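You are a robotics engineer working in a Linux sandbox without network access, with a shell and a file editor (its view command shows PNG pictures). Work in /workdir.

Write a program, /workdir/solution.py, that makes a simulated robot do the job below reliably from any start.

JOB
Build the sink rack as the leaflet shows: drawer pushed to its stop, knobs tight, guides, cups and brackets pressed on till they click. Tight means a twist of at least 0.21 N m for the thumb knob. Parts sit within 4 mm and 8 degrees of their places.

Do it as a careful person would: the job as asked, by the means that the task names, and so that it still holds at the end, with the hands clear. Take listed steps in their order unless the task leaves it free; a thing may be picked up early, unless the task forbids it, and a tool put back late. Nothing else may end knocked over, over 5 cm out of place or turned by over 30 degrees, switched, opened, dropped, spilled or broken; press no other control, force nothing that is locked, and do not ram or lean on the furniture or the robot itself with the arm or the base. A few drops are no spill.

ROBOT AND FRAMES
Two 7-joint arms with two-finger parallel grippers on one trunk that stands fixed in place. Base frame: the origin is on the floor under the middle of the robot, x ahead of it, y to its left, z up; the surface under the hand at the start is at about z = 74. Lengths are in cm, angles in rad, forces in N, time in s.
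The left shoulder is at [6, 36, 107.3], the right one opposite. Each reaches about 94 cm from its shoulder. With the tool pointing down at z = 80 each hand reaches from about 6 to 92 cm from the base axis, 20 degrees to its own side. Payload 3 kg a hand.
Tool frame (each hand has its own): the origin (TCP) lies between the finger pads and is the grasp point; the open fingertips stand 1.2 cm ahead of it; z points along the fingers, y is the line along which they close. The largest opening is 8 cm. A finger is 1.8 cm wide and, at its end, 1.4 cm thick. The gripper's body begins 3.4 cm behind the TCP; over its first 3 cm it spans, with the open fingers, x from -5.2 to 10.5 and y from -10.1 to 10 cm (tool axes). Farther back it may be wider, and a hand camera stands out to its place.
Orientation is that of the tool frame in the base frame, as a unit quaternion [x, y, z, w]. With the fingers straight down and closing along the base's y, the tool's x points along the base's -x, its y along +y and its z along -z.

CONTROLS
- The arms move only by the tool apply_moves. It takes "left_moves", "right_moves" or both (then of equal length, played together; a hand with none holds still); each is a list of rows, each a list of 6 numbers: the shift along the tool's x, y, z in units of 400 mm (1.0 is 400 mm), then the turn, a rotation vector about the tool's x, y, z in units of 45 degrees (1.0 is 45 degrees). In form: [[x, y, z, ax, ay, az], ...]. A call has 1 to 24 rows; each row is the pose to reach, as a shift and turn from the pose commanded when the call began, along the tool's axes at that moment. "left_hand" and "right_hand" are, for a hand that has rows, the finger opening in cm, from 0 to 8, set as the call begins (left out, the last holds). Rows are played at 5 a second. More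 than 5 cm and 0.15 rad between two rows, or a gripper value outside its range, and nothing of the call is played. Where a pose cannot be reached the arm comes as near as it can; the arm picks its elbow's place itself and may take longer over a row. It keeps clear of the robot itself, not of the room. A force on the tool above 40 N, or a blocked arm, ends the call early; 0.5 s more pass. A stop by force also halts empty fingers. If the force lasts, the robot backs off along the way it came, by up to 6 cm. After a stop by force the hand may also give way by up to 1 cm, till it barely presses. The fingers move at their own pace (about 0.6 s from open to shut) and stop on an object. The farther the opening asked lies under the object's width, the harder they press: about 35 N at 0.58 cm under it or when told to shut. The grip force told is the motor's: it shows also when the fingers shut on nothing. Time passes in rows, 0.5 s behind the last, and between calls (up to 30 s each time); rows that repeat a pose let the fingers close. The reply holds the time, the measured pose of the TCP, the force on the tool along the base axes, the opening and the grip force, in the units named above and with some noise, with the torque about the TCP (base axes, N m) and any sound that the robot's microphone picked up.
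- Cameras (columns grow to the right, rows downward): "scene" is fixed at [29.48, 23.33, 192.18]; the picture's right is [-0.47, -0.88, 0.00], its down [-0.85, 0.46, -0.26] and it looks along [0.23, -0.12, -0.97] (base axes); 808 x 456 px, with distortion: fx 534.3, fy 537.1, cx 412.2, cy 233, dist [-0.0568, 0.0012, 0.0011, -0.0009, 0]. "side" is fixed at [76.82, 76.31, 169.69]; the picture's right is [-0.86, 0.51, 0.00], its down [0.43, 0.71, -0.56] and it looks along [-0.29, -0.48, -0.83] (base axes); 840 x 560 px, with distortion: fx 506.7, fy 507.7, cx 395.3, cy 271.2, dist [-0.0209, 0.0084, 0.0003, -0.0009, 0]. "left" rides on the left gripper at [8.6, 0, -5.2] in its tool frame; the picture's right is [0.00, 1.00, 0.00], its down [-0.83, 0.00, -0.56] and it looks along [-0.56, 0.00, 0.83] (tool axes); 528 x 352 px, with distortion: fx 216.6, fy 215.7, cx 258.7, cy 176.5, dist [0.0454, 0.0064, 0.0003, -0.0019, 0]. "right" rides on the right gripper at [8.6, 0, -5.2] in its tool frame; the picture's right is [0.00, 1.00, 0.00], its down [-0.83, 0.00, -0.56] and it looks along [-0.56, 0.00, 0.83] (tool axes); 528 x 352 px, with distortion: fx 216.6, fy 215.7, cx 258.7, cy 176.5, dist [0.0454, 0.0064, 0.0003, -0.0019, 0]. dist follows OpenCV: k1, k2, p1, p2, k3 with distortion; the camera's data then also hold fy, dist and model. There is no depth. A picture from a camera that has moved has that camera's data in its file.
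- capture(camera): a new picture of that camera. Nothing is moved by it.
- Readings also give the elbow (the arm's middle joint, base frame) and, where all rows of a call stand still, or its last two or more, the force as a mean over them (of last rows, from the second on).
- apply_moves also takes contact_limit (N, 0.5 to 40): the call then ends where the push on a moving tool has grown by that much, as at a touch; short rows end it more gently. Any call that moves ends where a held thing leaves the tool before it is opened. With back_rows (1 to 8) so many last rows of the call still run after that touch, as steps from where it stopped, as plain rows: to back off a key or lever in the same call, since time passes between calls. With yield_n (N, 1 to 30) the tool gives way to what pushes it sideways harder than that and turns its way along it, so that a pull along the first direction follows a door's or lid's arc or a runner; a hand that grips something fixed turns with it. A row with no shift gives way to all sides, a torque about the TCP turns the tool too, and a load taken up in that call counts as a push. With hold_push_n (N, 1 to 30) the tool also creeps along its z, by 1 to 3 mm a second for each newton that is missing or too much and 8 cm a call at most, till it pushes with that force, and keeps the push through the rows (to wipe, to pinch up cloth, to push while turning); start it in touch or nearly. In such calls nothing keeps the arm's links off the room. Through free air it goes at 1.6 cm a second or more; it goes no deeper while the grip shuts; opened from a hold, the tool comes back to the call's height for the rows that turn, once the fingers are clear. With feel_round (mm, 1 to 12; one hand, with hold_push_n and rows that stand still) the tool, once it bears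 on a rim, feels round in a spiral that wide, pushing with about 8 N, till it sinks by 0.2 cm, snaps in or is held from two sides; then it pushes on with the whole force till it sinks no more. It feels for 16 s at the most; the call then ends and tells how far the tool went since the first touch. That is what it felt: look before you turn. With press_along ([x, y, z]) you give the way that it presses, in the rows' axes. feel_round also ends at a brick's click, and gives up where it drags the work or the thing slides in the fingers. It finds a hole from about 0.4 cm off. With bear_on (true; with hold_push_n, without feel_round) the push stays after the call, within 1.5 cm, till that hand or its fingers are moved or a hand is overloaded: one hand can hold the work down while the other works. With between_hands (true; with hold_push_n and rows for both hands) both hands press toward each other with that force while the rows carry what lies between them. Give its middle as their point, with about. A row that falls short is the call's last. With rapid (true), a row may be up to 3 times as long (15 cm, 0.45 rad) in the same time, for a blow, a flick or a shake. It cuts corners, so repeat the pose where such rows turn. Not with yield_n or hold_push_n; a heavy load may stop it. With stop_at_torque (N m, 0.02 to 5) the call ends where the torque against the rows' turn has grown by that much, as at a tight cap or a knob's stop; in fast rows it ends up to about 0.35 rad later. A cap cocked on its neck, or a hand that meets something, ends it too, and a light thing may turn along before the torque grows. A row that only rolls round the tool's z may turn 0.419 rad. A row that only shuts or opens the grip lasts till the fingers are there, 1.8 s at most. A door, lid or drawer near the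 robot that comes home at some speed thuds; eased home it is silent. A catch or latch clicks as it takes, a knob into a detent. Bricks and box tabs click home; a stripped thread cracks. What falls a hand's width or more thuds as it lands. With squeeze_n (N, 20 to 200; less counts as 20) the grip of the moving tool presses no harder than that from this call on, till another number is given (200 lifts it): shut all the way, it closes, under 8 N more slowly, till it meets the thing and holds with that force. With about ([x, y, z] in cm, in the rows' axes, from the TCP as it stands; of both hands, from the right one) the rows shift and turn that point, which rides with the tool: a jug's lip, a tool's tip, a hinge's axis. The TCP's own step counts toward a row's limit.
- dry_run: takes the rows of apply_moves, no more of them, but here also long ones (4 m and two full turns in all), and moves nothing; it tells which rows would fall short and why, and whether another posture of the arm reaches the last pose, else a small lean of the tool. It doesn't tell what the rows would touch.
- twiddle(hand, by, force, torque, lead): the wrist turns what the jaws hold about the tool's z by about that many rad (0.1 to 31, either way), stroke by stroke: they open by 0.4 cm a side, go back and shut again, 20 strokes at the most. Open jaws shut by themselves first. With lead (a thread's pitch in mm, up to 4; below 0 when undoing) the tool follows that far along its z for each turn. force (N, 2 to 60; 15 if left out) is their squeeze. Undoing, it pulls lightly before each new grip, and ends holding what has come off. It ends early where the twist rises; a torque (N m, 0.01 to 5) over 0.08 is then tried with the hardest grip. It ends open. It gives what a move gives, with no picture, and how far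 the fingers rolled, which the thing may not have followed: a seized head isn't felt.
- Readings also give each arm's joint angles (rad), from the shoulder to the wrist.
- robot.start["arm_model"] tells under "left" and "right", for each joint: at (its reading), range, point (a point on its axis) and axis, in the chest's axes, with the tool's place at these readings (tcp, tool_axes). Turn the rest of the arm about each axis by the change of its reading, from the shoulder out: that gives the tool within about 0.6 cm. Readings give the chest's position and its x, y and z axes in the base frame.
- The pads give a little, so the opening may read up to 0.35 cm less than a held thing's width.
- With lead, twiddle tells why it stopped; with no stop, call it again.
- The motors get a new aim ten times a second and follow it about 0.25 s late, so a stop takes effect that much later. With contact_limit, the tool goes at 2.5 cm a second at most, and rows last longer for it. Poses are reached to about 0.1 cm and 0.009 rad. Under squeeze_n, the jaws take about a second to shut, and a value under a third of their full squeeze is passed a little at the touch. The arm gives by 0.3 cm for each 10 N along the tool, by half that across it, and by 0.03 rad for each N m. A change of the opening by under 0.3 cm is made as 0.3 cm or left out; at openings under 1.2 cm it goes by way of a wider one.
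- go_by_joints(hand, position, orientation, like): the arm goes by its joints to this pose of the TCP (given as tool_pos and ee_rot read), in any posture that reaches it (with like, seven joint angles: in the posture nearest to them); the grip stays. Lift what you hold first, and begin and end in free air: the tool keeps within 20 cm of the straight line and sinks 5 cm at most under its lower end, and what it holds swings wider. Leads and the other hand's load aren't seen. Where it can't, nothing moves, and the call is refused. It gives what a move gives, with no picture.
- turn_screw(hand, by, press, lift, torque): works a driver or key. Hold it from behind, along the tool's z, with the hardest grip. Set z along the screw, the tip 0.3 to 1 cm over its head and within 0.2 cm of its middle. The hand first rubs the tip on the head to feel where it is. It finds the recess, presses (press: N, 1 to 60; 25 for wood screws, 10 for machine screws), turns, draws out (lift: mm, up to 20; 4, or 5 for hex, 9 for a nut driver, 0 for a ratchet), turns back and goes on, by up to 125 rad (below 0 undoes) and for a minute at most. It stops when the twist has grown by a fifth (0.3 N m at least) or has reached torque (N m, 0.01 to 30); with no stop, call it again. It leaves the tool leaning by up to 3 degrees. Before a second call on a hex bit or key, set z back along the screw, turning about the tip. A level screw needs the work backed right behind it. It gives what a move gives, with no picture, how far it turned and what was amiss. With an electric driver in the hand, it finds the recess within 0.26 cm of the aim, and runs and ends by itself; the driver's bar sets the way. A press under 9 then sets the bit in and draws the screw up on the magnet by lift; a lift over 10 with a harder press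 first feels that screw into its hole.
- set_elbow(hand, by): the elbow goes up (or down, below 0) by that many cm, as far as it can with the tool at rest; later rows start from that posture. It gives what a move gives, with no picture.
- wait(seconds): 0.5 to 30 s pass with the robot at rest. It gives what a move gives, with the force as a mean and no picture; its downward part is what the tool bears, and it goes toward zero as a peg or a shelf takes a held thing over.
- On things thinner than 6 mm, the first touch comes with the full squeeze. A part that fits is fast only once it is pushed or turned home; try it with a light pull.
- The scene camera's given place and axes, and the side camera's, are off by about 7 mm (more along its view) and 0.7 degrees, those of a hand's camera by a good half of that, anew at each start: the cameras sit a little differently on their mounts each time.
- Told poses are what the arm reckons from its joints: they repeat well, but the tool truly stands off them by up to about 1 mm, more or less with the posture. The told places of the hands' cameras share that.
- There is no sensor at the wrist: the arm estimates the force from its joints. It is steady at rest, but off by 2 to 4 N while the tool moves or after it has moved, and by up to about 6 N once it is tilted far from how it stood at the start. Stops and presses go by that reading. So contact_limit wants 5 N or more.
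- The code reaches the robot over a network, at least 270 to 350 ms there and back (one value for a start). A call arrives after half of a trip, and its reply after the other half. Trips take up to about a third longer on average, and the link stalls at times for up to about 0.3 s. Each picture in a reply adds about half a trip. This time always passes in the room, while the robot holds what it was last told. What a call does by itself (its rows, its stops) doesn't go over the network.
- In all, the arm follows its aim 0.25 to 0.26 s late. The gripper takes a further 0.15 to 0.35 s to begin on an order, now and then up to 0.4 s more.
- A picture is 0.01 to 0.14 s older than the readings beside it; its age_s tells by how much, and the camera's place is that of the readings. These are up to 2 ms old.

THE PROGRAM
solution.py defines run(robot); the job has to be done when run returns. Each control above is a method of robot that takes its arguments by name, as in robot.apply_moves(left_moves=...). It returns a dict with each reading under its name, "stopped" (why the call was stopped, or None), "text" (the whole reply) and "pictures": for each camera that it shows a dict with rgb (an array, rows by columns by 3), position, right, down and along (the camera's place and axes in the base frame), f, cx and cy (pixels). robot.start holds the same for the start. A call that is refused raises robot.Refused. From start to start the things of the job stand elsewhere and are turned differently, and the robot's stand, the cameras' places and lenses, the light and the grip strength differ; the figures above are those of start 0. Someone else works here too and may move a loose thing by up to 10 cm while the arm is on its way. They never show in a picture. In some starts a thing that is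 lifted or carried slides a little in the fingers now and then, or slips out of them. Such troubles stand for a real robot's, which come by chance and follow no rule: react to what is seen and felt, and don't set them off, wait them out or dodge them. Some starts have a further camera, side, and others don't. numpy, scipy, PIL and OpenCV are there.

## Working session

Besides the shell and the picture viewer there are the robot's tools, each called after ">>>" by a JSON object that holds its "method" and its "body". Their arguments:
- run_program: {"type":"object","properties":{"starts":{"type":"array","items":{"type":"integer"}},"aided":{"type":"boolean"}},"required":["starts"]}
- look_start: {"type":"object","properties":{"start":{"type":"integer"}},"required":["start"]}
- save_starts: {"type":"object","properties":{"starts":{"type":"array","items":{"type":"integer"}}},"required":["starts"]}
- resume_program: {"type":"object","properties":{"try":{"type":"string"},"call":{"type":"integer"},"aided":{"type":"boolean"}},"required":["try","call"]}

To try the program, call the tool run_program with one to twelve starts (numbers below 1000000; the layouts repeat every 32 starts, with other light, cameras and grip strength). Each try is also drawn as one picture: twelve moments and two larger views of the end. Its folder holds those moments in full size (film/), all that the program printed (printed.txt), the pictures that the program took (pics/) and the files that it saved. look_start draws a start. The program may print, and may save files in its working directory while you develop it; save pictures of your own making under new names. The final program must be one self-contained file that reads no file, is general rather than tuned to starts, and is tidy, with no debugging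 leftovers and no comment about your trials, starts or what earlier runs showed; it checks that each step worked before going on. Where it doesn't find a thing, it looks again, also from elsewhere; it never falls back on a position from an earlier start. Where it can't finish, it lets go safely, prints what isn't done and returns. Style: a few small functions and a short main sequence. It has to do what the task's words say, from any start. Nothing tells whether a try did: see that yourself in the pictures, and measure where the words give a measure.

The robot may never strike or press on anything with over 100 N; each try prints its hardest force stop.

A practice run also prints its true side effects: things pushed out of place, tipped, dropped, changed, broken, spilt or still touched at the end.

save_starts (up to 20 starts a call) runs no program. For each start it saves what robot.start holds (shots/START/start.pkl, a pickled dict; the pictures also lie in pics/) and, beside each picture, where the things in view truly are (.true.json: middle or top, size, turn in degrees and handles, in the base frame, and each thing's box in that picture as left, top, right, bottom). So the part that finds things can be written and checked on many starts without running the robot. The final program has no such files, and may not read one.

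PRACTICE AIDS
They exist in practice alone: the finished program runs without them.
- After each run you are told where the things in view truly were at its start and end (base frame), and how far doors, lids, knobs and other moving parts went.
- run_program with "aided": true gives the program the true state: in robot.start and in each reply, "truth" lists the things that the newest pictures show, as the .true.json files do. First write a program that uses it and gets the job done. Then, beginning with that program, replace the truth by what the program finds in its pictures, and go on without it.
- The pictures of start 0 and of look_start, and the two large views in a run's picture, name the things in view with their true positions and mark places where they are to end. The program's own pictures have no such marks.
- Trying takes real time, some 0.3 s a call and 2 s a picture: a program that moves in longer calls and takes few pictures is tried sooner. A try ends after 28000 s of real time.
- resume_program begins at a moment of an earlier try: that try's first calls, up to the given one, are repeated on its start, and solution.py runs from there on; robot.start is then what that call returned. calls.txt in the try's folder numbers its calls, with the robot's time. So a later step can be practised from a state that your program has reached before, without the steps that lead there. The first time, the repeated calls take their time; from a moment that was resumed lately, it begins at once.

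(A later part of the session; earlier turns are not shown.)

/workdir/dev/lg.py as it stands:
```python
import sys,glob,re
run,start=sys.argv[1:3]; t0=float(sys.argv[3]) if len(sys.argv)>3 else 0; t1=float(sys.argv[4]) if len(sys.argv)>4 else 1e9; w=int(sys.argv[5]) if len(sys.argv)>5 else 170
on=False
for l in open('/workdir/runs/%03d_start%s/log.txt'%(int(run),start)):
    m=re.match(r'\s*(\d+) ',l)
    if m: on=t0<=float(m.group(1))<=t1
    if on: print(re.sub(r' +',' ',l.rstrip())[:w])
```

```bash
cd /workdir; cat src/b_models.py
```

```text
# ------------------------------------------------------------------ the hand

FINGERTIP, HALF_FINGER, WIDEST = 1.2, 0.9, 8.0
BODY = np.array([[(-2.2, -10.1, -5.0), (2.2, 10.1, -3.4)], [(-3.1, -10.1, -10.3), (3.1, 10.1, -5.0)],
                 [(3.0, -2.0, -9.5), (10.5, 2.0, -4.8)], [(-5.2, -1.8, -8.8), (-3.0, 1.8, -4.6)],
                 [(-4.4, -4.4, -16.0), (4.4, 4.4, -10.3)]]) + [(-0.5, -0.5, -0.5), (0.5, 0.5, 0.2)]
HAND_BALLS = np.array([(0, y, -7, 4.6) for y in (-7.5, -2.5, 2.5, 7.5)] + [(0, y, -1.3, 2.6) for y in (-3.5, 0, 3.5)]
                      + [(8, 0, -7, 3.4), (0, 0, -13, 5), (0, 0, -21, 6.5)], float)


def hand_boxes(narrow, wide):
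    """Lowest and highest corners of the boxes that the hand fills between two openings."""
    steps = [(HALF_FINGER, 1.4, -0.5, FINGERTIP), (1.05, 2.0, -1.7, -0.5), (1.05, 2.7, -3.4, -1.7)]
    fingers = [[(-half, narrow / 2, back), (half, wide / 2 + thick, front)] for half, thick, back, front in steps]
    return np.vstack([fingers, np.sort(np.multiply(fingers, (1, -1, 1)), axis=1), BODY])


def skin(boxes, pitches):
    """Points on the faces of the boxes."""
    points = []
    for (low, high), pitch in zip(boxes, pitches):
        grid = np.array(list(itertools.product(*(np.linspace(a, b, int((b - a) / pitch) + 2) for a, b in zip(low, high)))))
        points.append(grid[((grid == low) | (grid == high)).any(1)])
    return np.vstack(points)


@functools.lru_cache(64)
def hand_skin(narrow, wide):
    return skin(hand_boxes(narrow, wide), [0.7] * 6 + [1.4] * 4 + [2.5])


def outside(boxes, points):
    """How far the nearest of the points is from the boxes."""
    return np.maximum(boxes[:, None, 0] - points, points - boxes[:, None, 1]).max(2).min()


def box_gaps(boxes, others, poses):
    """Least gap between the boxes and the other boxes, for each pose of these."""
    theirs = poses[:, :3, :3].swapaxes(1, 2)
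    mine = np.broadcast_to(np.eye(3), theirs.shape)
    axes = np.concatenate([mine, theirs, unit(np.cross(mine[:, :, None], theirs[:, None])).reshape(-1, 9, 3)], axis=1).swapaxes(1, 2)
    (a, half_a), (b, half_b) = ((some.mean(-2) @ along, np.ptp(some, axis=-2) / 2 @ np.abs(along))
                                for some, along in ((boxes, axes), (others, theirs @ axes)))
    b += poses[:, None, :3, 3] @ axes
    return (np.abs(a[:, :, None] - b[:, None]) - half_a[:, :, None] - half_b[:, None]).max(3).min((1, 2))


def finger_pieces(opening):
    outlines = [[(0, -0.5), (0, 1.2), (1.35, 1.2), (1.65, -0.5)], [(0.8, -0.5), (1.65, -0.5), (2.1, -1.5), (1.1, -1.5)],
                [(1.1, -1.5), (2.1, -1.5), (2.8, -2.8), (2.8, -4.5), (1.6, -4.5)]]
    return [Prism((np.array(outline) + (opening / 2, 0)) * (side, 1), about(0, half), tint, axis=0)
            for side in (-1, 1) for outline, half, tint in zip(outlines, (0.95, 1.0, 1.05), ('dark', None, None))]


# ------------------------------------------------------------------ the parts

@dataclass(eq=False)
class Grip:
    """Where the tool stands on a part. `fits` marks a grip with which the part can be put in its place. The open fingers
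    leave `play` on each side and may stay back by `give`. Grips of one `family` differ only by a turn that leaves the part alike."""
    pose: np.ndarray
    width: float
    cost: float
    fits: bool
    play: float
    give: float
    family: int = 0

    @property
    def opening(self):
        return min(WIDEST, self.width + 2 * self.play)

    def boxes(self):
        """What the hand fills as it comes in along its axis and closes."""
        return hand_boxes(self.width, self.opening) - [[[0, 0, 6], [0, 0, 0]]]


def pinch(tip, approach, closing, width, tilts=(0,), cost=0.0, fits=False, play=0.7, give=0.45):
    """Grips whose fingertips come as far as `tip`: one for each tilt and each side for the camera."""
    grips = []
    for tilt in tilts:
        lead = FINGERTIP * np.cos(np.radians(tilt)) + HALF_FINGER * abs(np.sin(np.radians(tilt)))
        pose = frame(tip - lead * approach, approach, closing) @ turn(Y, tilt)
        grips += [Grip(pose @ turn(Z, roll), width, cost + abs(tilt) / 40, fits, play, give) for roll in (0, 180)]
    return grips


def leaning(*degrees):
    return (0, *degrees, *(-angle for angle in degrees))


@dataclass(eq=False)
class Kind:
    """A sort of thing. Each of its `cues` is a tint, the points where it may show best and the size of the patch; `rests` are
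    the ways it can lie flat and `leans` some ways it can lean; `alike` are the turns that leave it the same, `twins` those
    that leave it nearly so but for some dark `telltales`, and `spin` is the axis about which it is round. `plain` is the merit
    that it has when well seen."""
    name: str
    shape: Shape
    cues: list = ()
    rests: list = field(default_factory=lambda: [SAME])
    leans: list = field(default_factory=list)
    grips: list = field(default_factory=list)
    alike: list = field(default_factory=lambda: [SAME])
    spin: np.ndarray = None
    yaws: range = range(0, 360, 15)
    margin: float = 0.05
    twins: list = ()
    dark_parts: list = ()
    plain: float = 0.55

    def levers(self, pose):
        """How far the thing, in that pose, reaches out from each of the room's axes through its middle."""
        corners = (self.shape.corners - self.shape.middle) @ pose[:3, :3].T
        return np.sqrt(((corners ** 2).sum(1, keepdims=True) - corners ** 2).max(0))

    def spread(self, pose):
        """How far off a first guess at its pose may be."""
        loose, levers = bool(self.leans), self.levers(pose)
        return np.r_[[0.4 + 0.05 * self.shape.radius] * 2, 0.3 * loose, [0.12 * loose] * 2, 0.4 / np.sqrt(levers[2] + 3)]

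    def slack(self, pose):
        """How far off a good guess may be."""
        turning = np.minimum(0.35 / self.levers(pose), 0.15)
        return np.r_[0.35, 0.35, 0.15, turning[:2] if self.leans else [0.004] * 2, turning[2]]

    def angle(self, pose, other):
        """Degrees between two poses, as far as they can be told apart."""
        if self.spin is None:
            return min(gap(pose @ same, other)[1] for same in self.alike)
        axis = other[:3, :3] @ self.spin
        return np.degrees(np.arccos(np.clip(max((pose @ same)[:3, :3] @ self.spin @ axis for same in self.alike), -1, 1)))

    def __post_init__(self):
        grips = []
        for (family, grip), same in itertools.product(enumerate(self.grips), self.alike):
            pose = same @ grip.pose
            fresh = all(np.abs(pose - other.pose).max() > 1e-6 for other in grips)
            if fresh and outside(grip.boxes(), carry(inv(pose), self.shape.points)) > -0.04:
                grips.append(replace(grip, pose=pose, family=family))
        self.grips = grips


def turns(axis, count):
    return [turn(axis, 360 * k / count) for k in range(count)]


SIDES = (-1, 1)
PLATE_TOP, POST_LENGTH, SHELF_FLOOR, SHELF_TOP, SHELF_WALL = 1.38, 12.5, 0.4, 2.85, 7.1
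STUDS = [(11.0 * u, 5.5 * v) for v in (1, -1) for u in SIDES]
RACK_MIDDLE, GUIDE_SPAN, BRACKET_SPAN, CUP_SPAN = -0.1, 8.9, 5.88, 4.22


def base_kind():
    pieces = [block(about(0, 12.6), about(0, 8.1), (0, PLATE_TOP), 'white'),
              block(about(0, 5.95), (7.54, 8.1), (PLATE_TOP, 2.7), 'dark')]
    for u, v in STUDS:
        pieces += walls(about(u, 1.2), about(v + RACK_MIDDLE, 1.2), (PLATE_TOP, 3.77), 0.3, 'white')
    holes = [(circle(0.33, u * GUIDE_SPAN, RACK_MIDDLE + v * 2.6, 12), PLATE_TOP, 'dark') for u in SIDES for v in SIDES]
    grips = [grip for u, v in STUDS for grip in pinch((u, v + RACK_MIDDLE, 1.9), -Z, Y, 2.4, leaning(15, 30), fits=True)]
    return Kind('base', Shape(pieces, holes), [('white', (0, 0, 1.2), 18), ('dark', (0, 7.8, 2.2), 3)], grips=grips, plain=0.46)


def guide_kind():
    pieces = [block(about(0, 0.5), about(0, 3.8), (0, 2), 'dark')]
    pieces += [cylinder(0.29, (-0.78, 0), 'dark', (0, v * 2.6)) for v in SIDES]
    grips = pinch((0, 0, 0.25), -Z, X, 1, leaning(15, 30), fits=True) + pinch((0, 0, 1.1), -Z, X, 1, leaning(20), 1, True)
    grips += pinch((0, 2.3, 0.25), -Z, X, 1, leaning(20), 0.6, give=1.1) + pinch((0, 0, 1.7), Z, X, 1, cost=0.6, give=1.1)
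    for v in (-1.1, 0, 1.1):
        grips += pinch((-0.3, v, 1), -X, Z, 2, leaning(15, 30), give=0.5)
    grips += pinch((0, 2.1, 1), -Y, X, 1, leaning(25)) + pinch((-0.3, 0, 1), -X, Y, 7.6, leaning(15, 30), 7)
    rests = [turn(Y, 90), SAME, turn(Y, 180)]
    leans = [turn(Y, 90) @ turn(Z, side * 12) for side in SIDES] + [turn(Y, 110), turn(Y, 70)]
    return Kind('guide', Shape(pieces, pitch=0.2), [('dark', [(0, 0, 1), (0, 2.4, 1)], 3.5)], rests, leans, grips, turns(Z, 2),
                twins=[shift(Z) @ roll @ shift(-Z) for roll in turns(Y, 8)[1:]], dark_parts=[Shape(pieces[:1]), Shape(pieces[1:], pitch=0.15)], plain=0.66)


def drawer_kind():
    pieces = walls(about(0, 8.25), about(0, 6.5), (0, 6), 0.25, 'beige')
    pieces += [block(about(0, 8), about(0, 6.25), (0, 0.3), 'beige'), block(about(0, 2), (-8.1, -6.5), (3.4, 4.7))]
    grips = pinch((0, 6.38, 3.9), -Z, Y, 0.25, leaning(15, 30), 2.5, True, 1.0)
    for u in SIDES:
        grips += pinch((u * 8.13, 0, 3.9), -Z, X, 0.25, leaning(15, 30), fits=True, play=1.0)
        grips += pinch((u * 3.5, -6.38, 3.9), -Z, Y, 0.25, leaning(15), 3, True, 1.0)
    return Kind('drawer', Shape(pieces, pitch=0.5), [('beige', (0, 0, 3), 13)], grips=grips, twins=[turn(Z, 180)],
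                dark_parts=[Shape(pieces[-1:], pitch=0.2)], plain=0.5)


def post_kind():
    pieces = [block(about(0, 0.8), about(0, 0.8), (0, POST_LENGTH), 'wood'), cylinder(0.28, (POST_LENGTH, 14.1))]
    grips = pinch((0, 0, 10.7), -Z, Y, 1.6, leaning(15, 30), fits=True)
    for height in (3, 6.2):
        grips += pinch((-0.65, 0, height), -X, Y, 1.6, leaning(20), 0.3)
    return Kind('post', Shape(pieces), [('wood', (0, 0, 7), 2)], [SAME, turn(Y, 90)], [turn(Y, 80)], grips, turns(Z, 4),
                twins=turns(Z, 16)[1:4])


def shelf_kind():
    pieces = [block(about(0, 12.5), about(0, 7.3), (0, SHELF_FLOOR), 'white')]
    pieces += walls(about(0, 8.64), about(0, 7.3), (SHELF_FLOOR, SHELF_TOP), 0.39, 'white')
    pieces += [block(about(0, 4), (-7.33, -7.3), (0.62, 2.2), 'green')]
    for v, span, half in ((-SHELF_WALL, BRACKET_SPAN, 1.14), (SHELF_WALL, CUP_SPAN, 2.26)):
        pieces += [block(about(a * span + b * half, 0.12), about(v, 0.2), (SHELF_TOP, 3.16), 'dark') for a in SIDES for b in SIDES]
    marks = [(oblong(about(0, 4), (-6.5, -4.5)), SHELF_FLOOR, 'green')]
    marks += [(circle(0.47, u, v, 12), SHELF_FLOOR, 'dark') for u, v in STUDS]
    grips = []
    for side in SIDES:
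        grips += pinch((0, side * SHELF_WALL, 0.8), -Z, Y, 0.39, leaning(15, 30), fits=True, play=0.9)
        grips += pinch((side * 8.45, 0, 0.8), -Z, X, 0.39, leaning(15, 30), 0.8, True, 0.9)
    return Kind('shelf', Shape(pieces, marks), [('green', (0, -5.5, SHELF_FLOOR), 4)], grips=grips, plain=0.38)


def knob_kind():
    pieces = [cylinder(0.8, (0, 2.2), 'brass'), cylinder(1.4, (2.2, 3.76), 'dark')]
    grips = pinch((0, 0, 2.3), -Z, Y, 2.8, fits=True) + pinch((-0.95, 0, 3.1), -X, Y, 2.8, leaning(15, 30))
    grips += pinch((-0.95, 0, 1.05), -X, Y, 1.6, leaning(15, 30), 0.2) + pinch((0, 0, 1.6), Z, Y, 1.6, cost=0.2)
    grips += pinch((-0.95, 0, 1.88), -X, Z, 3.76, leaning(22), 1.5, give=0.85)
    rests, leans = ([turn(Y, tilt) for tilt in tilts] for tilts in ((90, 0, 180), (76, 64, 103)))
    cues = [('brass', (0, 0, 1.1), 2), ('dark', (0, 0, 3.5), 3)]
    return Kind('knob', Shape(pieces, pitch=0.2), cues, rests, leans, grips, turns(Z, 16), Z)


def hook(half, tint):
    """The cap and the lip that go over a wall of the shelf; the lip lies toward -y."""
    lip = [(-0.22, 0), (-0.55, 0), (-0.55, -1.2), (-0.5, -1.2), (-0.22, -0.95)]
    return [block(about(0, half), about(0, 0.55), (0, 1), tint), Prism(lip, about(0, half), tint, axis=0)]


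def bracket_kind():
    leg = [(0.22, 0), (0.55, 0), (0.55, -2.4), (0.5, -2.4), (0.22, -2.15)]
    arm = [[(0.55, -2.4), (0.55, -0.4), (2.05, -0.4), (2.2, -0.55), (2.2, -2.4)], oblong((2.2, 3.3), (-2.4, -1.8)),
           [(3.75, -2.4), (3.75, -0.4), (3.45, -0.4), (3.3, -0.55), (3.3, -2.4)]]
    pieces = hook(0.9, 'orange') + [Prism(leg, about(0, 0.9), 'orange', axis=0)]
    pieces += [Prism(outline, about(0, 0.6), 'orange', axis=0) for outline in arm]
    grips = pinch((0, 0, -0.2), -Z, Y, 1.1, leaning(15, 30), fits=True) + pinch((0, 2.0, -2.0), -Z, X, 1.2, leaning(20), 0.5)
    grips += pinch((0, 2.1, -0.75), Z, X, 1.2, leaning(20, 40)) + pinch((0, 1.2, -1.6), -Y, X, 1.2, leaning(20), 0.2)
    for side in SIDES:
        grips += pinch((side * 0.45, 0, 0.8), side * X, Y, 1.1, leaning(15, 30), give=0.9)
        grips += pinch((side * 0.3, 1.6, -0.8), side * X, Y, 4.3, leaning(15, 30), 1, give=0.6)
        grips += pinch((side * 0.45, 1.8, -1.4), side * X, Z, 2, leaning(15, 30), 0.5, give=0.7)
    rests, leans = ([turn(Y, side * tilt) @ turn(Z, side * -5.6) for side in SIDES for tilt in tilts] for tilts in ((90,), (105, 75)))
    rests += [SAME, turn(X, 90), turn(X, -90), turn(X, 203)]
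    return Kind('bracket', Shape(pieces, pitch=0.15), [('orange', (0, 1.1, -1), 3.5)], rests, leans, grips)


def cup_kind():
    pieces = hook(2.0, 'green') + [block(about(0, 2.5), ys, (-6, 0), 'green') for ys in ((0.22, 0.5), (4.57, 4.85))]
    pieces += [Prism([(u * 2.8, 0.52), (u * 2.5, 0.22), (u * 2.5, 4.85), (u * 2.8, 4.55)], (-6, 0), 'green') for u in SIDES]
    pieces += [block(about(0, 2.5), (0.5, 4.57), (-6, -5.7), 'green')]
    grips = pinch((0, 0, -0.6), -Z, Y, 1.1, leaning(15, 30), fits=True) + pinch((0, 2.9, -2.2), -Z, X, 5.6, leaning(20), 0.5, give=1)
    grips += pinch((0, 2.5, -3.8), Z, X, 5.6, leaning(25), 0.2) + pinch((0, 2.53, -3.8), Z, Y, 4.63, leaning(25), 0.2)
    for side in SIDES:
        grips += pinch((0, 2.53 + side * 0.1, -4.3), side * Y, X, 5.6, leaning(15, 30), give=1.2)
        grips += pinch((-side * 0.4, 2.53, -4.3), side * X, Y, 4.63, leaning(15, 30), give=1.5)
    rests = [SAME, turn(X, 81), turn(X, -90), turn(Y, 90), turn(Y, -90)]
    return Kind('cup', Shape(pieces), [('green', (0, 2.4, -3), 6)], rests, [turn(X, 193)], grips)


def rod_kind():
    pieces = [cylinder(0.48, about(0, 6.8), 'brass', axis=0)]
    pieces += [cylinder(0.72, (side * 6.8, side * 7.65), 'brass', axis=0) for side in SIDES]
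    grips = pinch((0, 0, -0.5), -Z, Y, 0.96, leaning(20), fits=True, give=0.6)
    grips += pinch((2.6, 0, -0.5), -Z, Y, 0.96, leaning(20), 0.6, True, give=0.6)
    grips += pinch((5.7, 0, -0.5), -Z, Y, 0.96, leaning(20), 2, give=0.6)
    return Kind('rod', Shape(pieces), [('brass', [(0, 0, 0), (3, 0, 0), (6, 0, 0)], 3.5)], [SAME], [turn(Y, 8), turn(Y, 16)], grips,
                [a @ b for a in turns(X, 24) for b in turns(Z, 2)], X, range(0, 360, 10))


def tray_kind(fixtures):
    pieces = [block(about(0, 13.17), about(0, 15.67), (0, 0.4), 'grey'), *walls(about(0, 13.5), about(0, 16), (0, 1.05), 0.33, 'grey')]
    pieces += [block(about(u, a), about(v, b), (0.4, top), 'grey') for u, v, a, b, top in fixtures]
    return Kind('tray', Shape(pieces, pitch=0.6), margin=0, plain=0.4)


def leaflet_kind():
    drawings = [(u, v, 1.5, 1.0) for u, v in ((5, 24), (-15, 13.5), (-5, 13.5), (5, 13.5), (15, 13.5), (-10, 5))]
    marks = [(oblong(about(u, a), about(v, b)), 0, 'beige') for u, v, a, b in drawings]
    marks += [(oblong((7.8, 12.2), (8, 9)), 0, 'green')]
    return Kind('leaflet', Shape([block(about(0, 21), (0.5, 31), (-0.5, 0), 'white')], marks, 1.0), rests=[turn(X, 61)])


@functools.lru_cache(16)
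def hand_kind(opening):
    body = [block(*zip(low, high)) for low, high in BODY]
    return Kind('hand', Shape(finger_pieces(opening) + body, pitch=99), margin=0.25)


BASE, GUIDE, DRAWER, POST, SHELF = base_kind(), guide_kind(), drawer_kind(), post_kind(), shelf_kind()
KNOB, BRACKET, CUP, ROD, LEAFLET = knob_kind(), bracket_kind(), cup_kind(), rod_kind(), leaflet_kind()
DRAWER_TRAY = tray_kind([(7.5, -6.8, 4.5, 0.2, 3.15), (10, 0.45, 0.92, 0.9, 1.9), (10, 10.4, 0.92, 0.9, 1.9),
                         (-5, -13.1, 0.3, 1, 1.8), (5, -13.1, 0.3, 1, 1.8)])
SHELF_TRAY = tray_kind([(u * 3.2, -4.97, 1.25, 1.25, 2) for u in (-3, -1, 1, 3)]
                       + [(u * 3.3, -11.55, 0.22, 0.22, 1.2) for u in (-3, -1, 1, 3)])
FLOORS = {DRAWER_TRAY: 0.4, SHELF_TRAY: 0.4, BASE: PLATE_TOP, DRAWER: 0.3, SHELF: SHELF_FLOOR}
COUNTS = {BASE: 1, DRAWER: 1, SHELF: 1, POST: 4, CUP: 2, ROD: 1, BRACKET: 2, KNOB: 4, GUIDE: 2}


@dataclass(eq=False)
class Thing:
    """A thing where it is; `fitted` marks a part of the rack, `stuck` lists the headings in which it would not slide."""
    kind: Kind
    pose: np.ndarray
    fitted: bool = False
    stuck: list = field(default_factory=list)

    @property
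    def middle(self):
        return carry(self.pose, self.kind.shape.middle)


UNSEEN = Thing(Kind('room that may be taken', Shape([block((25, 110), (-70, 85), (0, 15), 'white'),
                                                     block((76, 110), (-35, 50), (0, 26))], pitch=99)), shift(0, 0, TABLE))
```

View /workdir/v/a.png

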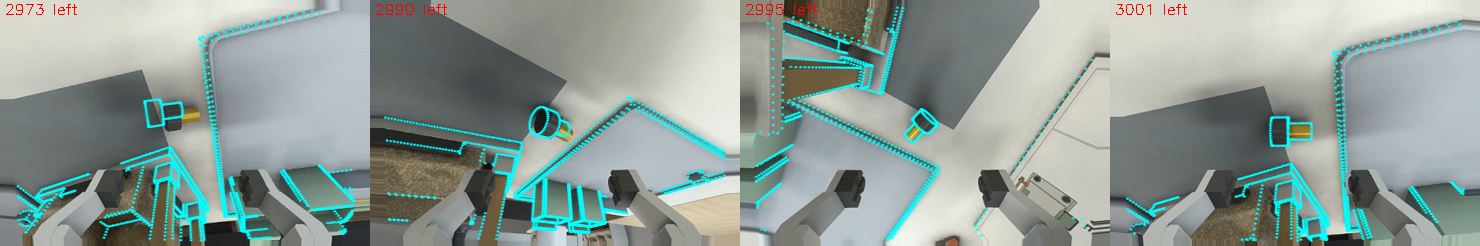

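```bash
cd /workdir; cat src/a_geom.py src/e_look.py
```

```text
"""Builds the sink rack with two arms, guided by the hand cameras.

Every part is found by fitting its model to pictures. A part that lies the wrong way for its place is
passed from hand to hand until one hand has a grip that can fit it. Lengths are in cm; a pose is a
4 x 4 matrix.
"""
import contextlib
import copy
import functools
import itertools
from dataclasses import dataclass, field, replace

import cv2
import numpy as np
from scipy.linalg import eigh
from scipy.ndimage import map_coordinates
from scipy.spatial.transform import Rotation

cv2.setNumThreads(1)
RANDOM = np.random.default_rng(0)
X, Y, Z = np.eye(3)
SAME = np.eye(4)
TABLE, TABLE_DEPTH = 74.0, 70.0


class Trouble(Exception):
    """A step did not go as it should."""


class Blocked(Trouble):
    """An arm has no way to where it was to go."""


# ------------------------------------------------------------------ geometry

def unit(v):
    return v / (np.linalg.norm(v, axis=-1, keepdims=True) + 1e-12)


def shift(*v):
    pose = np.eye(4)
    pose[:3, 3] = np.ravel(v)
    return pose


def turn(axis, degrees):
    pose = np.eye(4)
    pose[:3, :3] = cv2.Rodrigues(unit(np.asarray(axis, float)) * np.radians(degrees))[0]
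    return pose


def frame(origin, approach, closing):
    """Pose with its z along `approach` and its y toward `closing`."""
    z = unit(np.asarray(approach, float))
    y = unit(closing - np.dot(closing, z) * z)
    pose = shift(origin)
    pose[:3, :3] = np.column_stack([np.cross(y, z), y, z])
    return pose


def inv(pose):
    return np.linalg.inv(pose)


def carry(pose, points):
    """The points as one pose, or each of many poses, carries them."""
    points = np.asarray(points, float)
    origin = pose[..., :3, 3] if points.ndim == 1 else pose[..., None, :3, 3]
    return points @ np.swapaxes(pose[..., :3, :3], -1, -2) + origin


def twist(pose):
    """Shift and rotation vector of a pose."""
    return np.concatenate([pose[..., :3, 3], Rotation.from_matrix(pose[..., :3, :3]).as_rotvec()], axis=-1)


def untwist(six):
    pose = shift(six[:3])
    pose[:3, :3] = cv2.Rodrigues(np.array(six[3:], float))[0]
    return pose


def gap(a, b):
    """Distance and angle (degrees) between two poses."""
    six = twist(inv(a) @ b)
    return np.linalg.norm(six[:3]), np.degrees(np.linalg.norm(six[3:]))


def raised(pose, height):
    return shift(0, 0, height) @ pose


def backed(pose, distance):
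    return pose @ shift(0, 0, -distance)


def spaced(a, b, pitch):
    """Points at the middles of equal steps from a to b."""
    count = max(1, int(round(np.linalg.norm(b - a) / pitch)))
    return a + np.outer((np.arange(count) + 0.5) / count, b - a)


def circle(radius, a=0.0, b=0.0, sides=20):
    angles = np.arange(sides) * 2 * np.pi / sides
    return np.c_[a + radius * np.cos(angles), b + radius * np.sin(angles)]


def oblong(xs, ys):
    return [(xs[0], ys[0]), (xs[1], ys[0]), (xs[1], ys[1]), (xs[0], ys[1])]


def about(middle, half):
    return middle - half, middle + half


def anticlockwise(outline):
    flat = np.array(outline, float)
    return flat if cv2.contourArea(flat.astype(np.float32), oriented=True) > 0 else flat[::-1]


class Prism:
    """A convex outline drawn out along one axis; `curved` marks an outline that stands for a curve."""

    def __init__(self, outline, span, tint=None, axis=2, curved=False):
        flat, up = anticlockwise(outline), np.eye(3)[axis]
        bottom, top = (np.roll(np.c_[flat, np.full(len(flat), level)], axis + 1, axis=1) for level in sorted(span))
        sides = unit(np.cross(np.roll(bottom, -1, axis=0) - bottom, up))
        self.tint, self.corners = tint, np.vstack([bottom, top])
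        self.normals = np.vstack([sides, -up, up])
        self.offsets = np.r_[(sides * bottom).sum(1), -up @ bottom[0], up @ top[0]]
        self.edges = []
        for i, j in zip(range(len(flat)), np.roll(range(len(flat)), -1)):
            self.edges += [(bottom[i], bottom[j], sides[i], -up, False), (top[i], top[j], sides[i], up, False),
                           (bottom[j], top[j], sides[i], sides[j], curved)]


def block(xs, ys, zs, tint=None):
    return Prism(oblong(xs, ys), zs, tint)


def cylinder(radius, span, tint=None, at=(0, 0), axis=2):
    return Prism(circle(radius, *at), span, tint, axis, curved=True)


def walls(xs, ys, zs, thick, tint=None):
    inner = (ys[0] + thick, ys[1] - thick)
    return [block(xs, (ys[0], inner[0]), zs, tint), block(xs, (inner[1], ys[1]), zs, tint),
            block((xs[0], xs[0] + thick), inner, zs, tint), block((xs[1] - thick, xs[1]), inner, zs, tint)]


class Shape:
    """A union of prisms, with points along its edges. `marks` are patches on top: (outline, height, tint)."""

    def __init__(self, pieces, marks=(), pitch=0.3):
        self.pieces = pieces
        self.corners = np.vstack([piece.corners for piece in pieces])
        self.middle = (self.corners.min(0) + self.corners.max(0)) / 2
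        self.radius = np.linalg.norm(self.corners - self.middle, axis=1).max()
        self.normals = np.vstack([piece.normals for piece in pieces])
        self.offsets = np.concatenate([piece.offsets for piece in pieces])
        self.firsts = np.cumsum([0] + [len(piece.offsets) for piece in pieces[:-1]])
        self.patches = [(piece.corners, piece.tint) for piece in pieces if piece.tint]
        edges = [(*edge, False) for piece in pieces for edge in piece.edges]
        for outline, height, tint in marks:
            ring = np.c_[anticlockwise(outline), np.full(len(outline), height)]
            self.patches.append((ring, tint))
            edges += [(a, b, Z, Z, False, True) for a, b in zip(ring, np.roll(ring, -1, axis=0))]
        self.patch_corners = np.array([corner for corners, _ in self.patches for corner in corners])
        self.patch_firsts = np.cumsum([0] + [len(corners) for corners, _ in self.patches])
        runs = [spaced(a, b, pitch) for a, b, *_ in edges]
        points, edge_of = np.vstack(runs), np.repeat(np.arange(len(edges)), [len(run) for run in runs])
        start, end, face_a, face_b, curved, mark = (np.array(column)[edge_of] for column in zip(*edges))
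        along = unit(end - start)
        keep = mark | np.where(curved, self.depth(points + 0.01 * face_a) > 0, self.is_crease(points, along, face_a))
        self.points, self.along, self.face_a, self.face_b, self.curved = (column[keep] for column in (points, along, face_a, face_b, curved))

    def depth(self, points):
        """About the distance from the surface, below zero inside."""
        return np.maximum.reduceat(points @ self.normals.T - self.offsets, self.firsts, axis=1).min(1)

    def is_crease(self, points, along, face):
        """Whether the union really has an edge there, not a seam in a flat face or inside it."""
        across = np.cross(along, face)
        angles = (np.arange(24) + 0.5) * np.pi / 12
        inside = sum(self.depth(points + 0.02 * (np.cos(a) * face + np.sin(a) * across)) < 1e-6 for a in angles)
        return (inside != 12) & (inside < 23)

    def hides(self, points, eye, margin=-0.012):
        """Whether the shape, grown by the margin, lies between each point and the eye."""
        near = points @ self.normals.T - self.offsets - margin
        slope = (eye @ self.normals.T - self.offsets - margin) - near
        crossing = -near / np.where(np.abs(slope) < 1e-9, 1e-9, slope)
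        enter = np.maximum.reduceat(np.where(slope < -1e-9, crossing, 0.0), self.firsts, axis=1)
        leave = np.minimum.reduceat(np.where(slope < -1e-9, 1.0, crossing), self.firsts, axis=1)
        return (enter < np.minimum(leave, 1.0)).any(1)

    def seen_from(self, eye):
        """Indices of the edge points that show from the eye."""
        to_eye = eye - self.points
        front_a, front_b = (to_eye * self.face_a).sum(1) > 0, (to_eye * self.face_b).sum(1) > 0
        index = np.flatnonzero(np.where(self.curved, front_a != front_b, front_a | front_b))
        return index[~self.hides(self.points[index], eye)]


# ------------------------------------------------------------------ looking

SLANTS = (20, 34, 48)


def capture(arm):
    return View(arm, arm.shop.call('capture', camera=arm.side)['pictures'][arm.side])


def vantages(arm, points, distance, slants, left_out):
    """Tool poses from which the camera looks at the points, the lines of sight, and the cost of each."""
    middle, relief, in_sight = points.mean(0), arm.shop.relief(), arm.shop.relief(*left_out)
    headings, rolls = (range(0, 360, 20), (0, 180)) if arm.other.load else (range(0, 360, 30), (0,))
    cameras = np.array([shift(middle) @ turn(Z, heading) @ turn(X, 180 - slant) @ shift(0, 0, -distance * stretch) @ turn(Z, roll)
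                        for heading, slant, stretch, roll in itertools.product(headings, slants, (1, 1.25, 1.55, 1.95), rolls)])
    tools, eyes = cameras @ inv(MOUNT), cameras[:, :3, 3]
    costs, joints = arm.costs(tools, relief)
    costs += 2.5 * (np.linalg.norm(eyes - middle, axis=1) / distance - 1)
    if arm.other.load:
        for kind, pose in ((hand_kind(round(arm.other.width, 1)), arm.other.pose), (arm.other.load.kind, arm.other.pose @ arm.other.hold)):
            costs += [5 * kind.shape.hides(carry(inv(pose), points), carry(inv(pose), eye)).mean() for eye in eyes]
        costs[arm.gaps(joints) < 3.2] = np.inf
    costs[relief.headroom(carry(tools, arm.outline()), relief.wide) < 1.5] = np.inf
    rays = unit(eyes[:, None] - points)
    sights = points[:, None] + rays[:, :, None] * np.arange(1.5, distance, 0.5)[:, None]
    costs += 5 * (in_sight.headroom(sights, in_sight.top) < -0.3).mean(1)
    return tools, unit(eyes - middle), costs


def look(arm, points, distance, count, slants=SLANTS, left_out=(), had=()):
    """Pictures of the points from several sides, other than those of the views already had."""
    points, views = np.atleast_2d(points), []
    tools, lines, costs = vantages(arm, points, distance, slants, left_out)

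    def likeness(line):
        return 6 * np.maximum(0, 1 - np.linalg.norm(lines - line, axis=1) / 0.85)

    costs += sum(likeness(unit(view.eye - points.mean(0))) for view in had)
    for _ in range(count + 5):
        if len(views) == count or not np.isfinite(costs).any():
            break
        best = np.argmin(costs + np.linalg.norm(twist(inv(arm.pose) @ tools)[:, 3:], axis=1) * 0.4)
        try:
            arm.travel(tools[best], None if arm.load else WIDEST)
            views.append(capture(arm))
        except Blocked as trouble:
            print(trouble)
        costs += likeness(lines[best])
        costs[best] = np.inf
    return views


class Shop:
    """The robot, its arms and what is known of the things on the table."""

    def __init__(self, robot):
        self.robot, self.readings, self.things = robot, dict(robot.start), []
        self.arms = [Arm(self, 'left'), Arm(self, 'right')]
        self.known, self.table, self.ground = False, None, np.full(Relief.SIZE, TABLE, np.float32)
        self.clicks, self.pops, self.setbacks, self.last_seen = 0, 0, 0, {}

    def call(self, name, **arguments):
        """Gives an order to the robot; counts the catches heard to take or to let go, and notices a load that is lost."""
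        try:
            reply = getattr(self.robot, name)(**arguments)
        except self.robot.Refused as refusal:
            raise Blocked(f'the robot refused: {refusal}') from refusal
        self.readings.update(reply)
        heard = ''.join(line for line in reply.get('text', '').splitlines() if line.startswith('heard'))
        self.clicks += heard.count('snap')
        self.pops += heard.count('pop')
        if 'left the tool' in (reply.get('stopped') or ''):
            self.call('wait', seconds=1.5)
        for arm in self.arms:
            if arm.load and arm.width < min(arm.grip.width / 2, 0.6):
                lost, arm.load = Thing(arm.load.kind, arm.pose @ arm.hold), None
                self.last_seen[lost.kind] = lost
                raise Trouble(f'the {lost.kind.name} has left the {arm.side} hand')
        return reply

    @property
    def base(self):
        return self.all(BASE)[0]

    @property
    def wall(self):
        """How far ahead the wall behind the table is, at the least."""
        return TABLE_DEPTH + (30 if self.table is None else Relief.CORNER[0] + Relief.CELL * (self.table.max(1) > 0).argmax())

    @property
    def holder(self):
        return next((arm for arm in self.arms if arm.load), None)

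    def move_rack(self, change):
        for thing in self.things:
            if thing.fitted:
                thing.pose = change @ thing.pose

    def imagined(self, things, way=np.zeros(3)):
        """The shop as it would be with those things, and with the rack shifted that way."""
        shop = copy.copy(self)
        shop.things = [replace(thing) if thing.fitted else thing for thing in things]
        shop.move_rack(shift(way))
        return shop

    def missing(self, kind):
        """How many things of that kind are not accounted for."""
        return COUNTS[kind] - len(self.all(kind)) - any(arm.load and arm.load.kind is kind for arm in self.arms)

    def whims(self, costs):
        """Random extra costs that grow with each setback, so that a step is tried in new ways."""
        return RANDOM.random(np.shape(costs)) * 1.5 * self.setbacks

    def forget(self, thing):
        self.things.remove(thing)
        self.last_seen[thing.kind] = thing

    def all(self, kind):
        return [thing for thing in self.things if thing.kind is kind]

    def without(self, *left_out):
        return [thing for thing in self.things if thing not in left_out]

    def relief(self, *left_out):
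        return Relief(self.without(*left_out) if self.known else [UNSEEN], self.ground)

    def loose(self, kind):
        return [thing for thing in self.all(kind) if not thing.fitted]

    def on_table(self, spot, margin):
        return Relief.under(spot, self.table) > margin

    def drawn_in(self, spots):
        """The spots of a way, drawn in from the table's edges except near its ends."""
        inner = Relief.CORNER + Relief.CELL * np.argwhere(self.table > 17)
        leeway = 1.2 * np.linalg.norm(spots[:, None] - spots[[0, -1]], axis=2).min(1, keepdims=True)
        return np.clip(np.clip(spots, inner.min(0), inner.max(0)), spots - leeway, spots + leeway)

    def reach(self, spot):
        """How far out the nearer arm has to reach for the spot."""
        return min(arm.reach(spot) for arm in self.arms)

    def at_hand(self, spot):
        return self.on_table(spot, -1.5) and self.reach(spot) < 95

    def handiest_arm(self, spot):
        return min(self.arms, key=lambda arm: abs(arm.reach(spot) - EASY_REACH))
```

```bash
cd /workdir/dev; python lg.py 28 74 1020 1110 220; echo ......; python lg.py 28 81 1160 1240 220; echo ....; cat sb.sh
```

```text
1020 rack 2 0.36 [-0.06 0.06 -0. 0.03 -0.01 -0.41]
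1020 check shelf 1.27 2 [ 0.1 0.02 0.08 -0.19 0.01 0.39] 0.13 0.4
1022 CHECKPOINT 8 473
1033 inspect knob [ 75.3 -32. 75.4] 2 1.0 [0.2 0.3]
1033 pick knob [ 75.5 -32. 75.4] right [0.4 0. 1. ] 1.6 0.7 4.9 0.6 0.45 [ 0.07 -0.25 -0.97]
1041 front 1.26
1041 shift [0.04 0.41]
1049 clasp right 1.6 1.5 38.2 [-1.1 -2.8 -1.4] -0.0
1052 held right 1 1.42 [0.15 0.38] [ 0.14 0.01 0.15 -0.01 0.53 0.07] [-6.200e-01 2.000e-02 1.350e+00 -2.700e-01 6.609e+01 -3.100e-01] SLID
1052 options right inf 4.2 12
1052 meeting 8 4.5 [ 69. -22. 89.] [[-0.27, 0.95, -0.12], [0.2, -0.34, -0.92]]
1067 held right 2 1.42 [0.15 0.47] [ 0.13 0.01 0.2 -0.09 1.12 -0.16] [-8.200e-01 -3.000e-02 1.420e+00 -3.900e-01 8.222e+01 -1.500e-01] SLID
1071 STOP 494 stopped in row 7 (left hand): the arm was blocked (hand on something outside); the commanded pose is now the measured one
1074 the left arm was stopped: stopped in row 7 (left hand): the arm was blocked (hand on something outside); the commanded pose is now the measured one
1085 find rack 3 1.09 [0.08 0.04]
1085 rack 3 0.6 [-0.04 -0. 0.11 -0.27 0.02 0.02]
1085 options right inf 3.0 0
1085 meeting 8 8.1 [ 70. -13. 100.] [[0.22, 0.96, 0.14], [-0.21, -0.94, -0.27]]
1102 held right 2 1.42 [0.52 0.53] [-0.01 0.01 -0. -0.53 -0.55 0.04]
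1109 clasp left 2.8 2.66 37.9 [-2.5 -1. 4.7] 0.01
......
1167 clasp left 2.8 2.64 38.2 [ 0.5 -0.6 6.2] -0.23
1170 held left 1 2.64 [0.45 0.47] [-0.05 0. 0.04 0.04 0.87 0.2 ]
1170 options left inf 7.2 247
1170 meeting 8 5.1 [67. -9. 89.] [[0.23, -0.49, -0.84], [-0.16, 0.83, -0.53]]
1186 held left 2 2.62 [0.48 0.32] [-0.03 -0.02 0.15 0.11 2.4 0.51]
1193 clasp right 1.6 1.51 38.0 [-2.8 -0.1 1.6] 0.0
1198 held right 2 1.51 [0.49 0.48] [-0.02 -0. -0.11 0.13 -1.25 0.02]
1202 options right inf 3.5 2
1202 meeting 8 9.1 [ 67. -28. 92.] [[-0.08, 1.0, 0.03], [0.09, -0.99, -0.05]]
1215 STOP 560 stopped in row 9 (left hand): the arm was blocked (hand on something outside); the commanded pose is now the measured one
1215 the left arm was stopped: stopped in row 9 (left hand): the arm was blocked (hand on something outside); the commanded pose is now the measured one
1227 find rack 3 1.26 [0.21 0.01]
1227 rack 3 0.63 [-0. -0.01 0.02 -0.22 -0.01 -0.03]
1227 options right inf 3.5 2
1227 meeting 8 7.9 [ 68. -10. 97.] [[0.4, 0.91, 0.13], [-0.41, -0.9, -0.14]]
1239 held right 2 1.5 [0.45 0.39] [ 0. 0. -0. -0.13 -0.67 -0. ]
....
#!/bin/bash
# setbacks of a run: sb.sh RUN starts...
r=$1; shift
for s in "$@"; do echo "== $s"; grep -E "^ *[0-9]+ (the |a |no |there |that |STOP|SOUND heard: (pop|thud)|drag|review: gone|shift rack|press home|Traceback)|no swing" /workdir/runs/0${r}_start$s/log.txt | grep -v "torque asked\|it sank and bears\|other arm is in the way" | sed 's/  */ /g' | cut -c1-120; done
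```

```bash
cd /workdir/dev; bash sb.sh 028 27 32 34 73 74 75 77 81 82 83 84 2>&1 | cut -c1-150 | head -150
```

```text
== 27
grep: /workdir/runs/0028_start27/log.txt: No such file or directory
== 32
grep: /workdir/runs/0028_start32/log.txt: No such file or directory
== 34
grep: /workdir/runs/0028_start34/log.txt: No such file or directory
== 73
grep: /workdir/runs/0028_start73/log.txt: No such file or directory
== 74
grep: /workdir/runs/0028_start74/log.txt: No such file or directory
== 75
grep: /workdir/runs/0028_start75/log.txt: No such file or directory
== 77
grep: /workdir/runs/0028_start77/log.txt: No such file or directory
== 81
grep: /workdir/runs/0028_start81/log.txt: No such file or directory
== 82
grep: /workdir/runs/0028_start82/log.txt: No such file or directory
== 83
grep: /workdir/runs/0028_start83/log.txt: No such file or directory
== 84
grep: /workdir/runs/0028_start84/log.txt: No such file or directory
```

```bash
cd /workdir/dev; bash sb.sh 28 27 32 34 73 74 75 77 81 82 83 84 2>&1 | cut -c1-120 | head -170
```

```text
== 27
 767 the knob has left the right hand
2267 the bracket has left the right hand
== 32
1037 the knob has left the left hand
2719 that grip on the bracket does not take it to its place
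2901 the cup has left the right hand
3063 the cup has left the left hand
== 34
== 73
 299 drag cup [85. -8.9 76.5] [-2. 3.5 0. ] [ 0.33 0.1 -0.94]
 495 the guide has left the right hand
 668 the left arm finds no way
 676 the right arm finds no way
1213 the post has left the left hand
2094 the knob has left the left hand
== 74
1071 STOP 494 stopped in row 7 (left hand): the arm was blocked (hand on something outside); the commanded pose is now t
1074 the left arm was stopped: stopped in row 7 (left hand): the arm was blocked (hand on something outside); the comman
1718 the knob has left the right hand
2165 the knob has left the right hand
2221 there is no way to take the knob
2221 shift rack shelf [1.9 0.5 0. ]
2722 drag bracket [ 45.7 -24.3 75.2] [-2. -3.5 0. ] [-0. 0. -1.]
2767 drag bracket [ 45.7 -24.3 75.2] [-2. 3.5 0. ] [-0. -0. -1.]
2854 the bracket has left the left hand
2943 drag bracket [ 57.7 -14.2 75.2] [-1.9 -0.5 0. ] [-0. 0. -1.]
2991 drag bracket [ 56.8 -14.6 75.2] [-1.4 -1.4 0. ] [-0. 0. -1.]
3044 drag bracket [ 56.4 -15.8 75.2] [ 2.8 -2.8 0. ] [-0. 0. -1.]
3124 drag bracket [ 56.9 -15. 75.2] [-2.3 -8.7 0. ] [-0. -0. -1.]
3149 STOP 1138 stopped in row 15 (left hand): the force on the tool passed its limit at 40 N (the readings are from afte
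3200 there is no way to take the bracket
3645 no swing left [ 2.7 -0.5 -1.4 1.9 -0.8 1.4 -3.1]
3645 the left arm finds no way
== 75
== 77
2994 that grip on the bracket does not take it to its place
3035 the left hand did not get hold of the bracket
3080 the left hand did not get hold of the bracket
== 81
 499 drag guide [ 83.5 -23. 74.5] [ 1.4 -1.4 0. ] [ 0.31 -0.15 -0.94]
 531 drag guide [ 82.7 -23.1 74.8] [1.7 1. 0. ] [ 0. -0. -1.]
 580 the guide has left the right hand
 636 drag guide [ 83.8 -22.3 74.4] [ 1. -1.7 0. ] [ 0. 0.34 -0.94]
1215 STOP 560 stopped in row 9 (left hand): the arm was blocked (hand on something outside); the commanded pose is now t
1215 the left arm was stopped: stopped in row 9 (left hand): the arm was blocked (hand on something outside); the comman
== 82
 392 drag guide [69.2 -6.9 74.5] [-1.4 1.4 0. ] [ 0. -0. -1.]
 439 drag guide [67.8 -5.6 74.5] [-0.5 1.9 0. ] [-0. 0. -1.]
 504 the guide has left the left hand
 687 drag guide [ 68.7 -36.9 74.5] [1.4 1.4 0. ] [ 0. 0. -1.]
== 83
== 84
 543 drag guide [ 59.2 -11.1 74.9] [-3.5 -2. 0. ] [-0. -0. -1.]
 611 drag guide [ 58.3 -11.5 74.8] [-3.5 2. 0. ] [ 0. 0. -1.]
2700 that grip on the bracket does not take it to its place
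```

```bash
cd /workdir/dev; cat hooks.py; grep -n "^49[0-5]\b" ../runs/028_start74/trace.txt | cut -c1-400; head -3 ../runs/028_start74/trace.txt | cut -c1-300; ls ../runs/028_start74 | head -30
```

```text
import os,pickle,time,builtins,traceback
START=int(os.getcwd().split('start')[-1]) if 'start' in os.getcwd() else -1
_log=open('log.txt','w'); _states=[]; _shop=[]
DEBUG=1
KINDS={k:v for k,v in list(globals().items()) if isinstance(v,Kind)}; KNAME={v:k for k,v in KINDS.items()}
def print(*a):
    t=_shop[0].readings['clock'] if _shop else 0
    builtins.print('%4.0f'%t,*a,file=_log,flush=True)
def say(*a): print(*a); builtins.print(*a)
def state_of(shop):
    pack=lambda t:(KNAME[t.kind],t.pose.copy(),t.fitted)
    return dict(clock=shop.readings['clock'],calls=shop.ncalls,things=[pack(t) for t in shop.things],
      arms={a.side:dict(pose=a.pose,width=a.width,fix=a.camera_fix,hold=a.hold,load=a.load and pack(a.load),joints=a.joints) for a in shop.arms})
_init,_call,_capture=Shop.__init__,Shop.call,capture
def _i(self,robot): _init(self,robot); self.ncalls=0; _shop[:]=[self]
def _c(self,name,**kw):
    self.ncalls+=1
    try: r=_call(self,name,**kw)
    finally:
        R=self.readings
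        with open('trace.txt','a') as f:
            for s in ('left','right'):
                if s+'_moves' in kw or kw.get('hand')==s: builtins.print(self.ncalls,round(R['clock'],1),name,s,len(kw.get(s+'_moves',())),R[s+'_tool_pos'],R[s+'_ee_rot'],R[s+'_joint angles'],R[s+'_wrist_force'],R[s+'_width'],file=f)
    for l in r.get('text','').split('\n'):
        if 'heard' in l: print('SOUND',l[:100])
    if r.get('stopped') and ('contact_limit' not in kw or 'left the' in r['stopped']): print('STOP',self.ncalls,r['stopped'][:150])
    return r
Shop.__init__,Shop.call=_i,_c; Shop.KEEP=('clicks','pops')
def capture(arm):
    v=_capture(arm); s=state_of(arm.shop); s['side']=arm.side; _states.append(s); v.number=arm.shop.ncalls
    with open('states.pkl','ab') as f: pickle.dump(s,f)
    return v
def snapshot(shop,name='end'):
    s=state_of(shop); s.update(table=None if shop.table is None else shop.table.astype(np.float16),ground=shop.ground.astype(np.float16)); pickle.dump(s,open(name+'.pkl','wb'))
def checkpoint(shop,name):
    if not any(a.load for a in shop.arms) or 1:
        shop.call('wait',seconds=0.5)
    d=dict(state_of(shop),table=None if shop.table is None else shop.table.astype(np.float16),ground=shop.ground.astype(np.float16),fitted=[t.fitted for t in shop.things],
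           start={k:v for k,v in shop.first.items() if k!='pictures'},grips={a.side:a.load and vars(a.grip) for a in shop.arms},
           extra={k:getattr(shop,k) for k in getattr(shop,'KEEP',())})
    pickle.dump(d,open('cp_%s.pkl'%name,'wb')); print('CHECKPOINT',name,shop.ncalls)
def restore(robot):
    import json
    if 'arm_model' in robot.start and robot.start['clock']<1: shop=Shop(robot); shop.first=robot.start; return shop,None
    import glob
    cps=[(f,pickle.load(open(f,'rb'))) for f in glob.glob('/workdir/runs/*_start%d/cp_*.pkl'%START)]
    f,d=min(cps,key=lambda c:abs(c[1]['clock']-robot.start['clock'])+np.abs(c[1]['arms']['left']['joints']-robot.start['left_joint angles']).sum()*20+np.abs(c[1]['arms']['right']['joints']-robot.start['right_joint angles']).sum()*20)
    class R: start=d['start']
    shop=Shop(R); shop.robot=robot; shop.first=d['start']; shop.readings.update(robot.start); shop.ncalls=d['calls']
    mk=lambda p:Thing(KINDS[p[0]],p[1])
    shop.things=[mk(p) for p in d['things']]
    for t,k in zip(shop.things,d['fitted']): t.fitted=k
    for a in shop.arms:
        s=d['arms'][a.side]; a.camera_fix,a.hold=s['fix'],s['hold']
        if s['load']: a.load=mk(s['load']); a.grip=Grip(**d['grips'][a.side])
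    shop.table,shop.ground,shop.known=d['table'] if d['table'].dtype!=np.uint8 else d['table']*20.-10,d['ground'].astype(np.float32),True
    shop.__dict__.update(d.get('extra',{}))
    say('resumed',f,d['clock'],robot.start['clock']); return shop,f.split('cp_')[-1][:-4]

def brief(reply):
    return ' | '.join(l for l in reply['text'].split('\n') if not l.startswith(('left_','right_','chest','clock')) and 'joints allow' not in l).replace('; the commanded pose is now the measured one','')

def borrow(robot):
    """the map of an earlier try of this start, to skip the stock taking"""
    import glob
    f=sorted(glob.glob('/workdir/runs/*_start%d/cp_0.pkl'%START))
    f=[x for x in f if os.path.dirname(x)!=os.getcwd()][-1]; d=pickle.load(open(f,'rb')); shop=Shop(robot); shop.first=robot.start
    shop.things=[Thing(KINDS[p[0]],p[1],p[2]) for p in d['things']]
    for a in shop.arms: a.camera_fix=d['arms'][a.side]['fix']
    shop.table,shop.ground,shop.known=d['table'] if d['table'].dtype!=np.uint8 else d['table']*20.-10,d['ground'].astype(np.float32),True
    return shop
325:490 1065.7 apply_moves right 1 [69.2, -22.03, 89.05] [0.621, -0.421, -0.508, -0.423] [-0.417, 0.988, 0.436, 1.443, 0.915, 1.55, -2.423] [-1.5, -2.1, 1.9] 1.42
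326:491 1067.1 apply_moves left 3 [67.53, -18.82, 96.75] [0.971, 0.132, 0.078, 0.183] [0.271, 0.942, 0.675, 1.21, -0.538, 0.778, -1.936] [-0.5, 0.3, 1.5] 8.0
327:494 1070.9 apply_moves left 11 [67.34, -17.51, 92.58] [0.843, 0.095, 0.119, 0.515] [-0.108, 1.292, 1.021, 1.557, -0.637, -0.079, -2.264] [-2.1, 0.6, 1.6] 4.19
328:495 1072.5 apply_moves left 4 [66.44, -15.0, 93.86] [0.843, 0.095, 0.12, 0.515] [-0.188, 1.229, 1.028, 1.676, -0.651, -0.106, -2.239] [0.5, -1.0, 1.0] 4.19
1 2.0 apply_moves left 6 [44.99, 11.98, 97.65] [-0.002, 0.994, 0.002, -0.106] [0.305, -0.042, 0.211, 2.346, 0.131, 1.028, 0.44] [0.8, 0.2, 0.1] 8.0
3 5.0 apply_moves left 8 [67.86, 12.0, 105.21] [0.0, 0.994, -0.003, -0.106] [0.244, 0.515, 0.136, 1.363, 0.014, 1.464, 0.368] [-0.6, 0.0, 0.4] 8.0
5 8.1 apply_moves left 8 [68.05, 34.96, 105.46] [0.0, 0.994, 0.001, -0.108] [0.0, 0.37, 0.019, 1.571, -0.003, 1.415, 0.019] [-0.9, 0.2, 0.9] 8.0
calls.txt
cp_0.pkl
cp_1.pkl
cp_10.pkl
cp_11.pkl
cp_12.pkl
cp_13.pkl
cp_14.pkl
cp_15.pkl
cp_16.pkl
cp_17.pkl
cp_2.pkl
cp_3.pkl
cp_4.pkl
cp_5.pkl
cp_6.pkl
cp_7.pkl
cp_8.pkl
cp_9.pkl
end.pkl
film
film.png
log.txt
pics
printed.txt
solution.py
states.pkl
trace.txt
```

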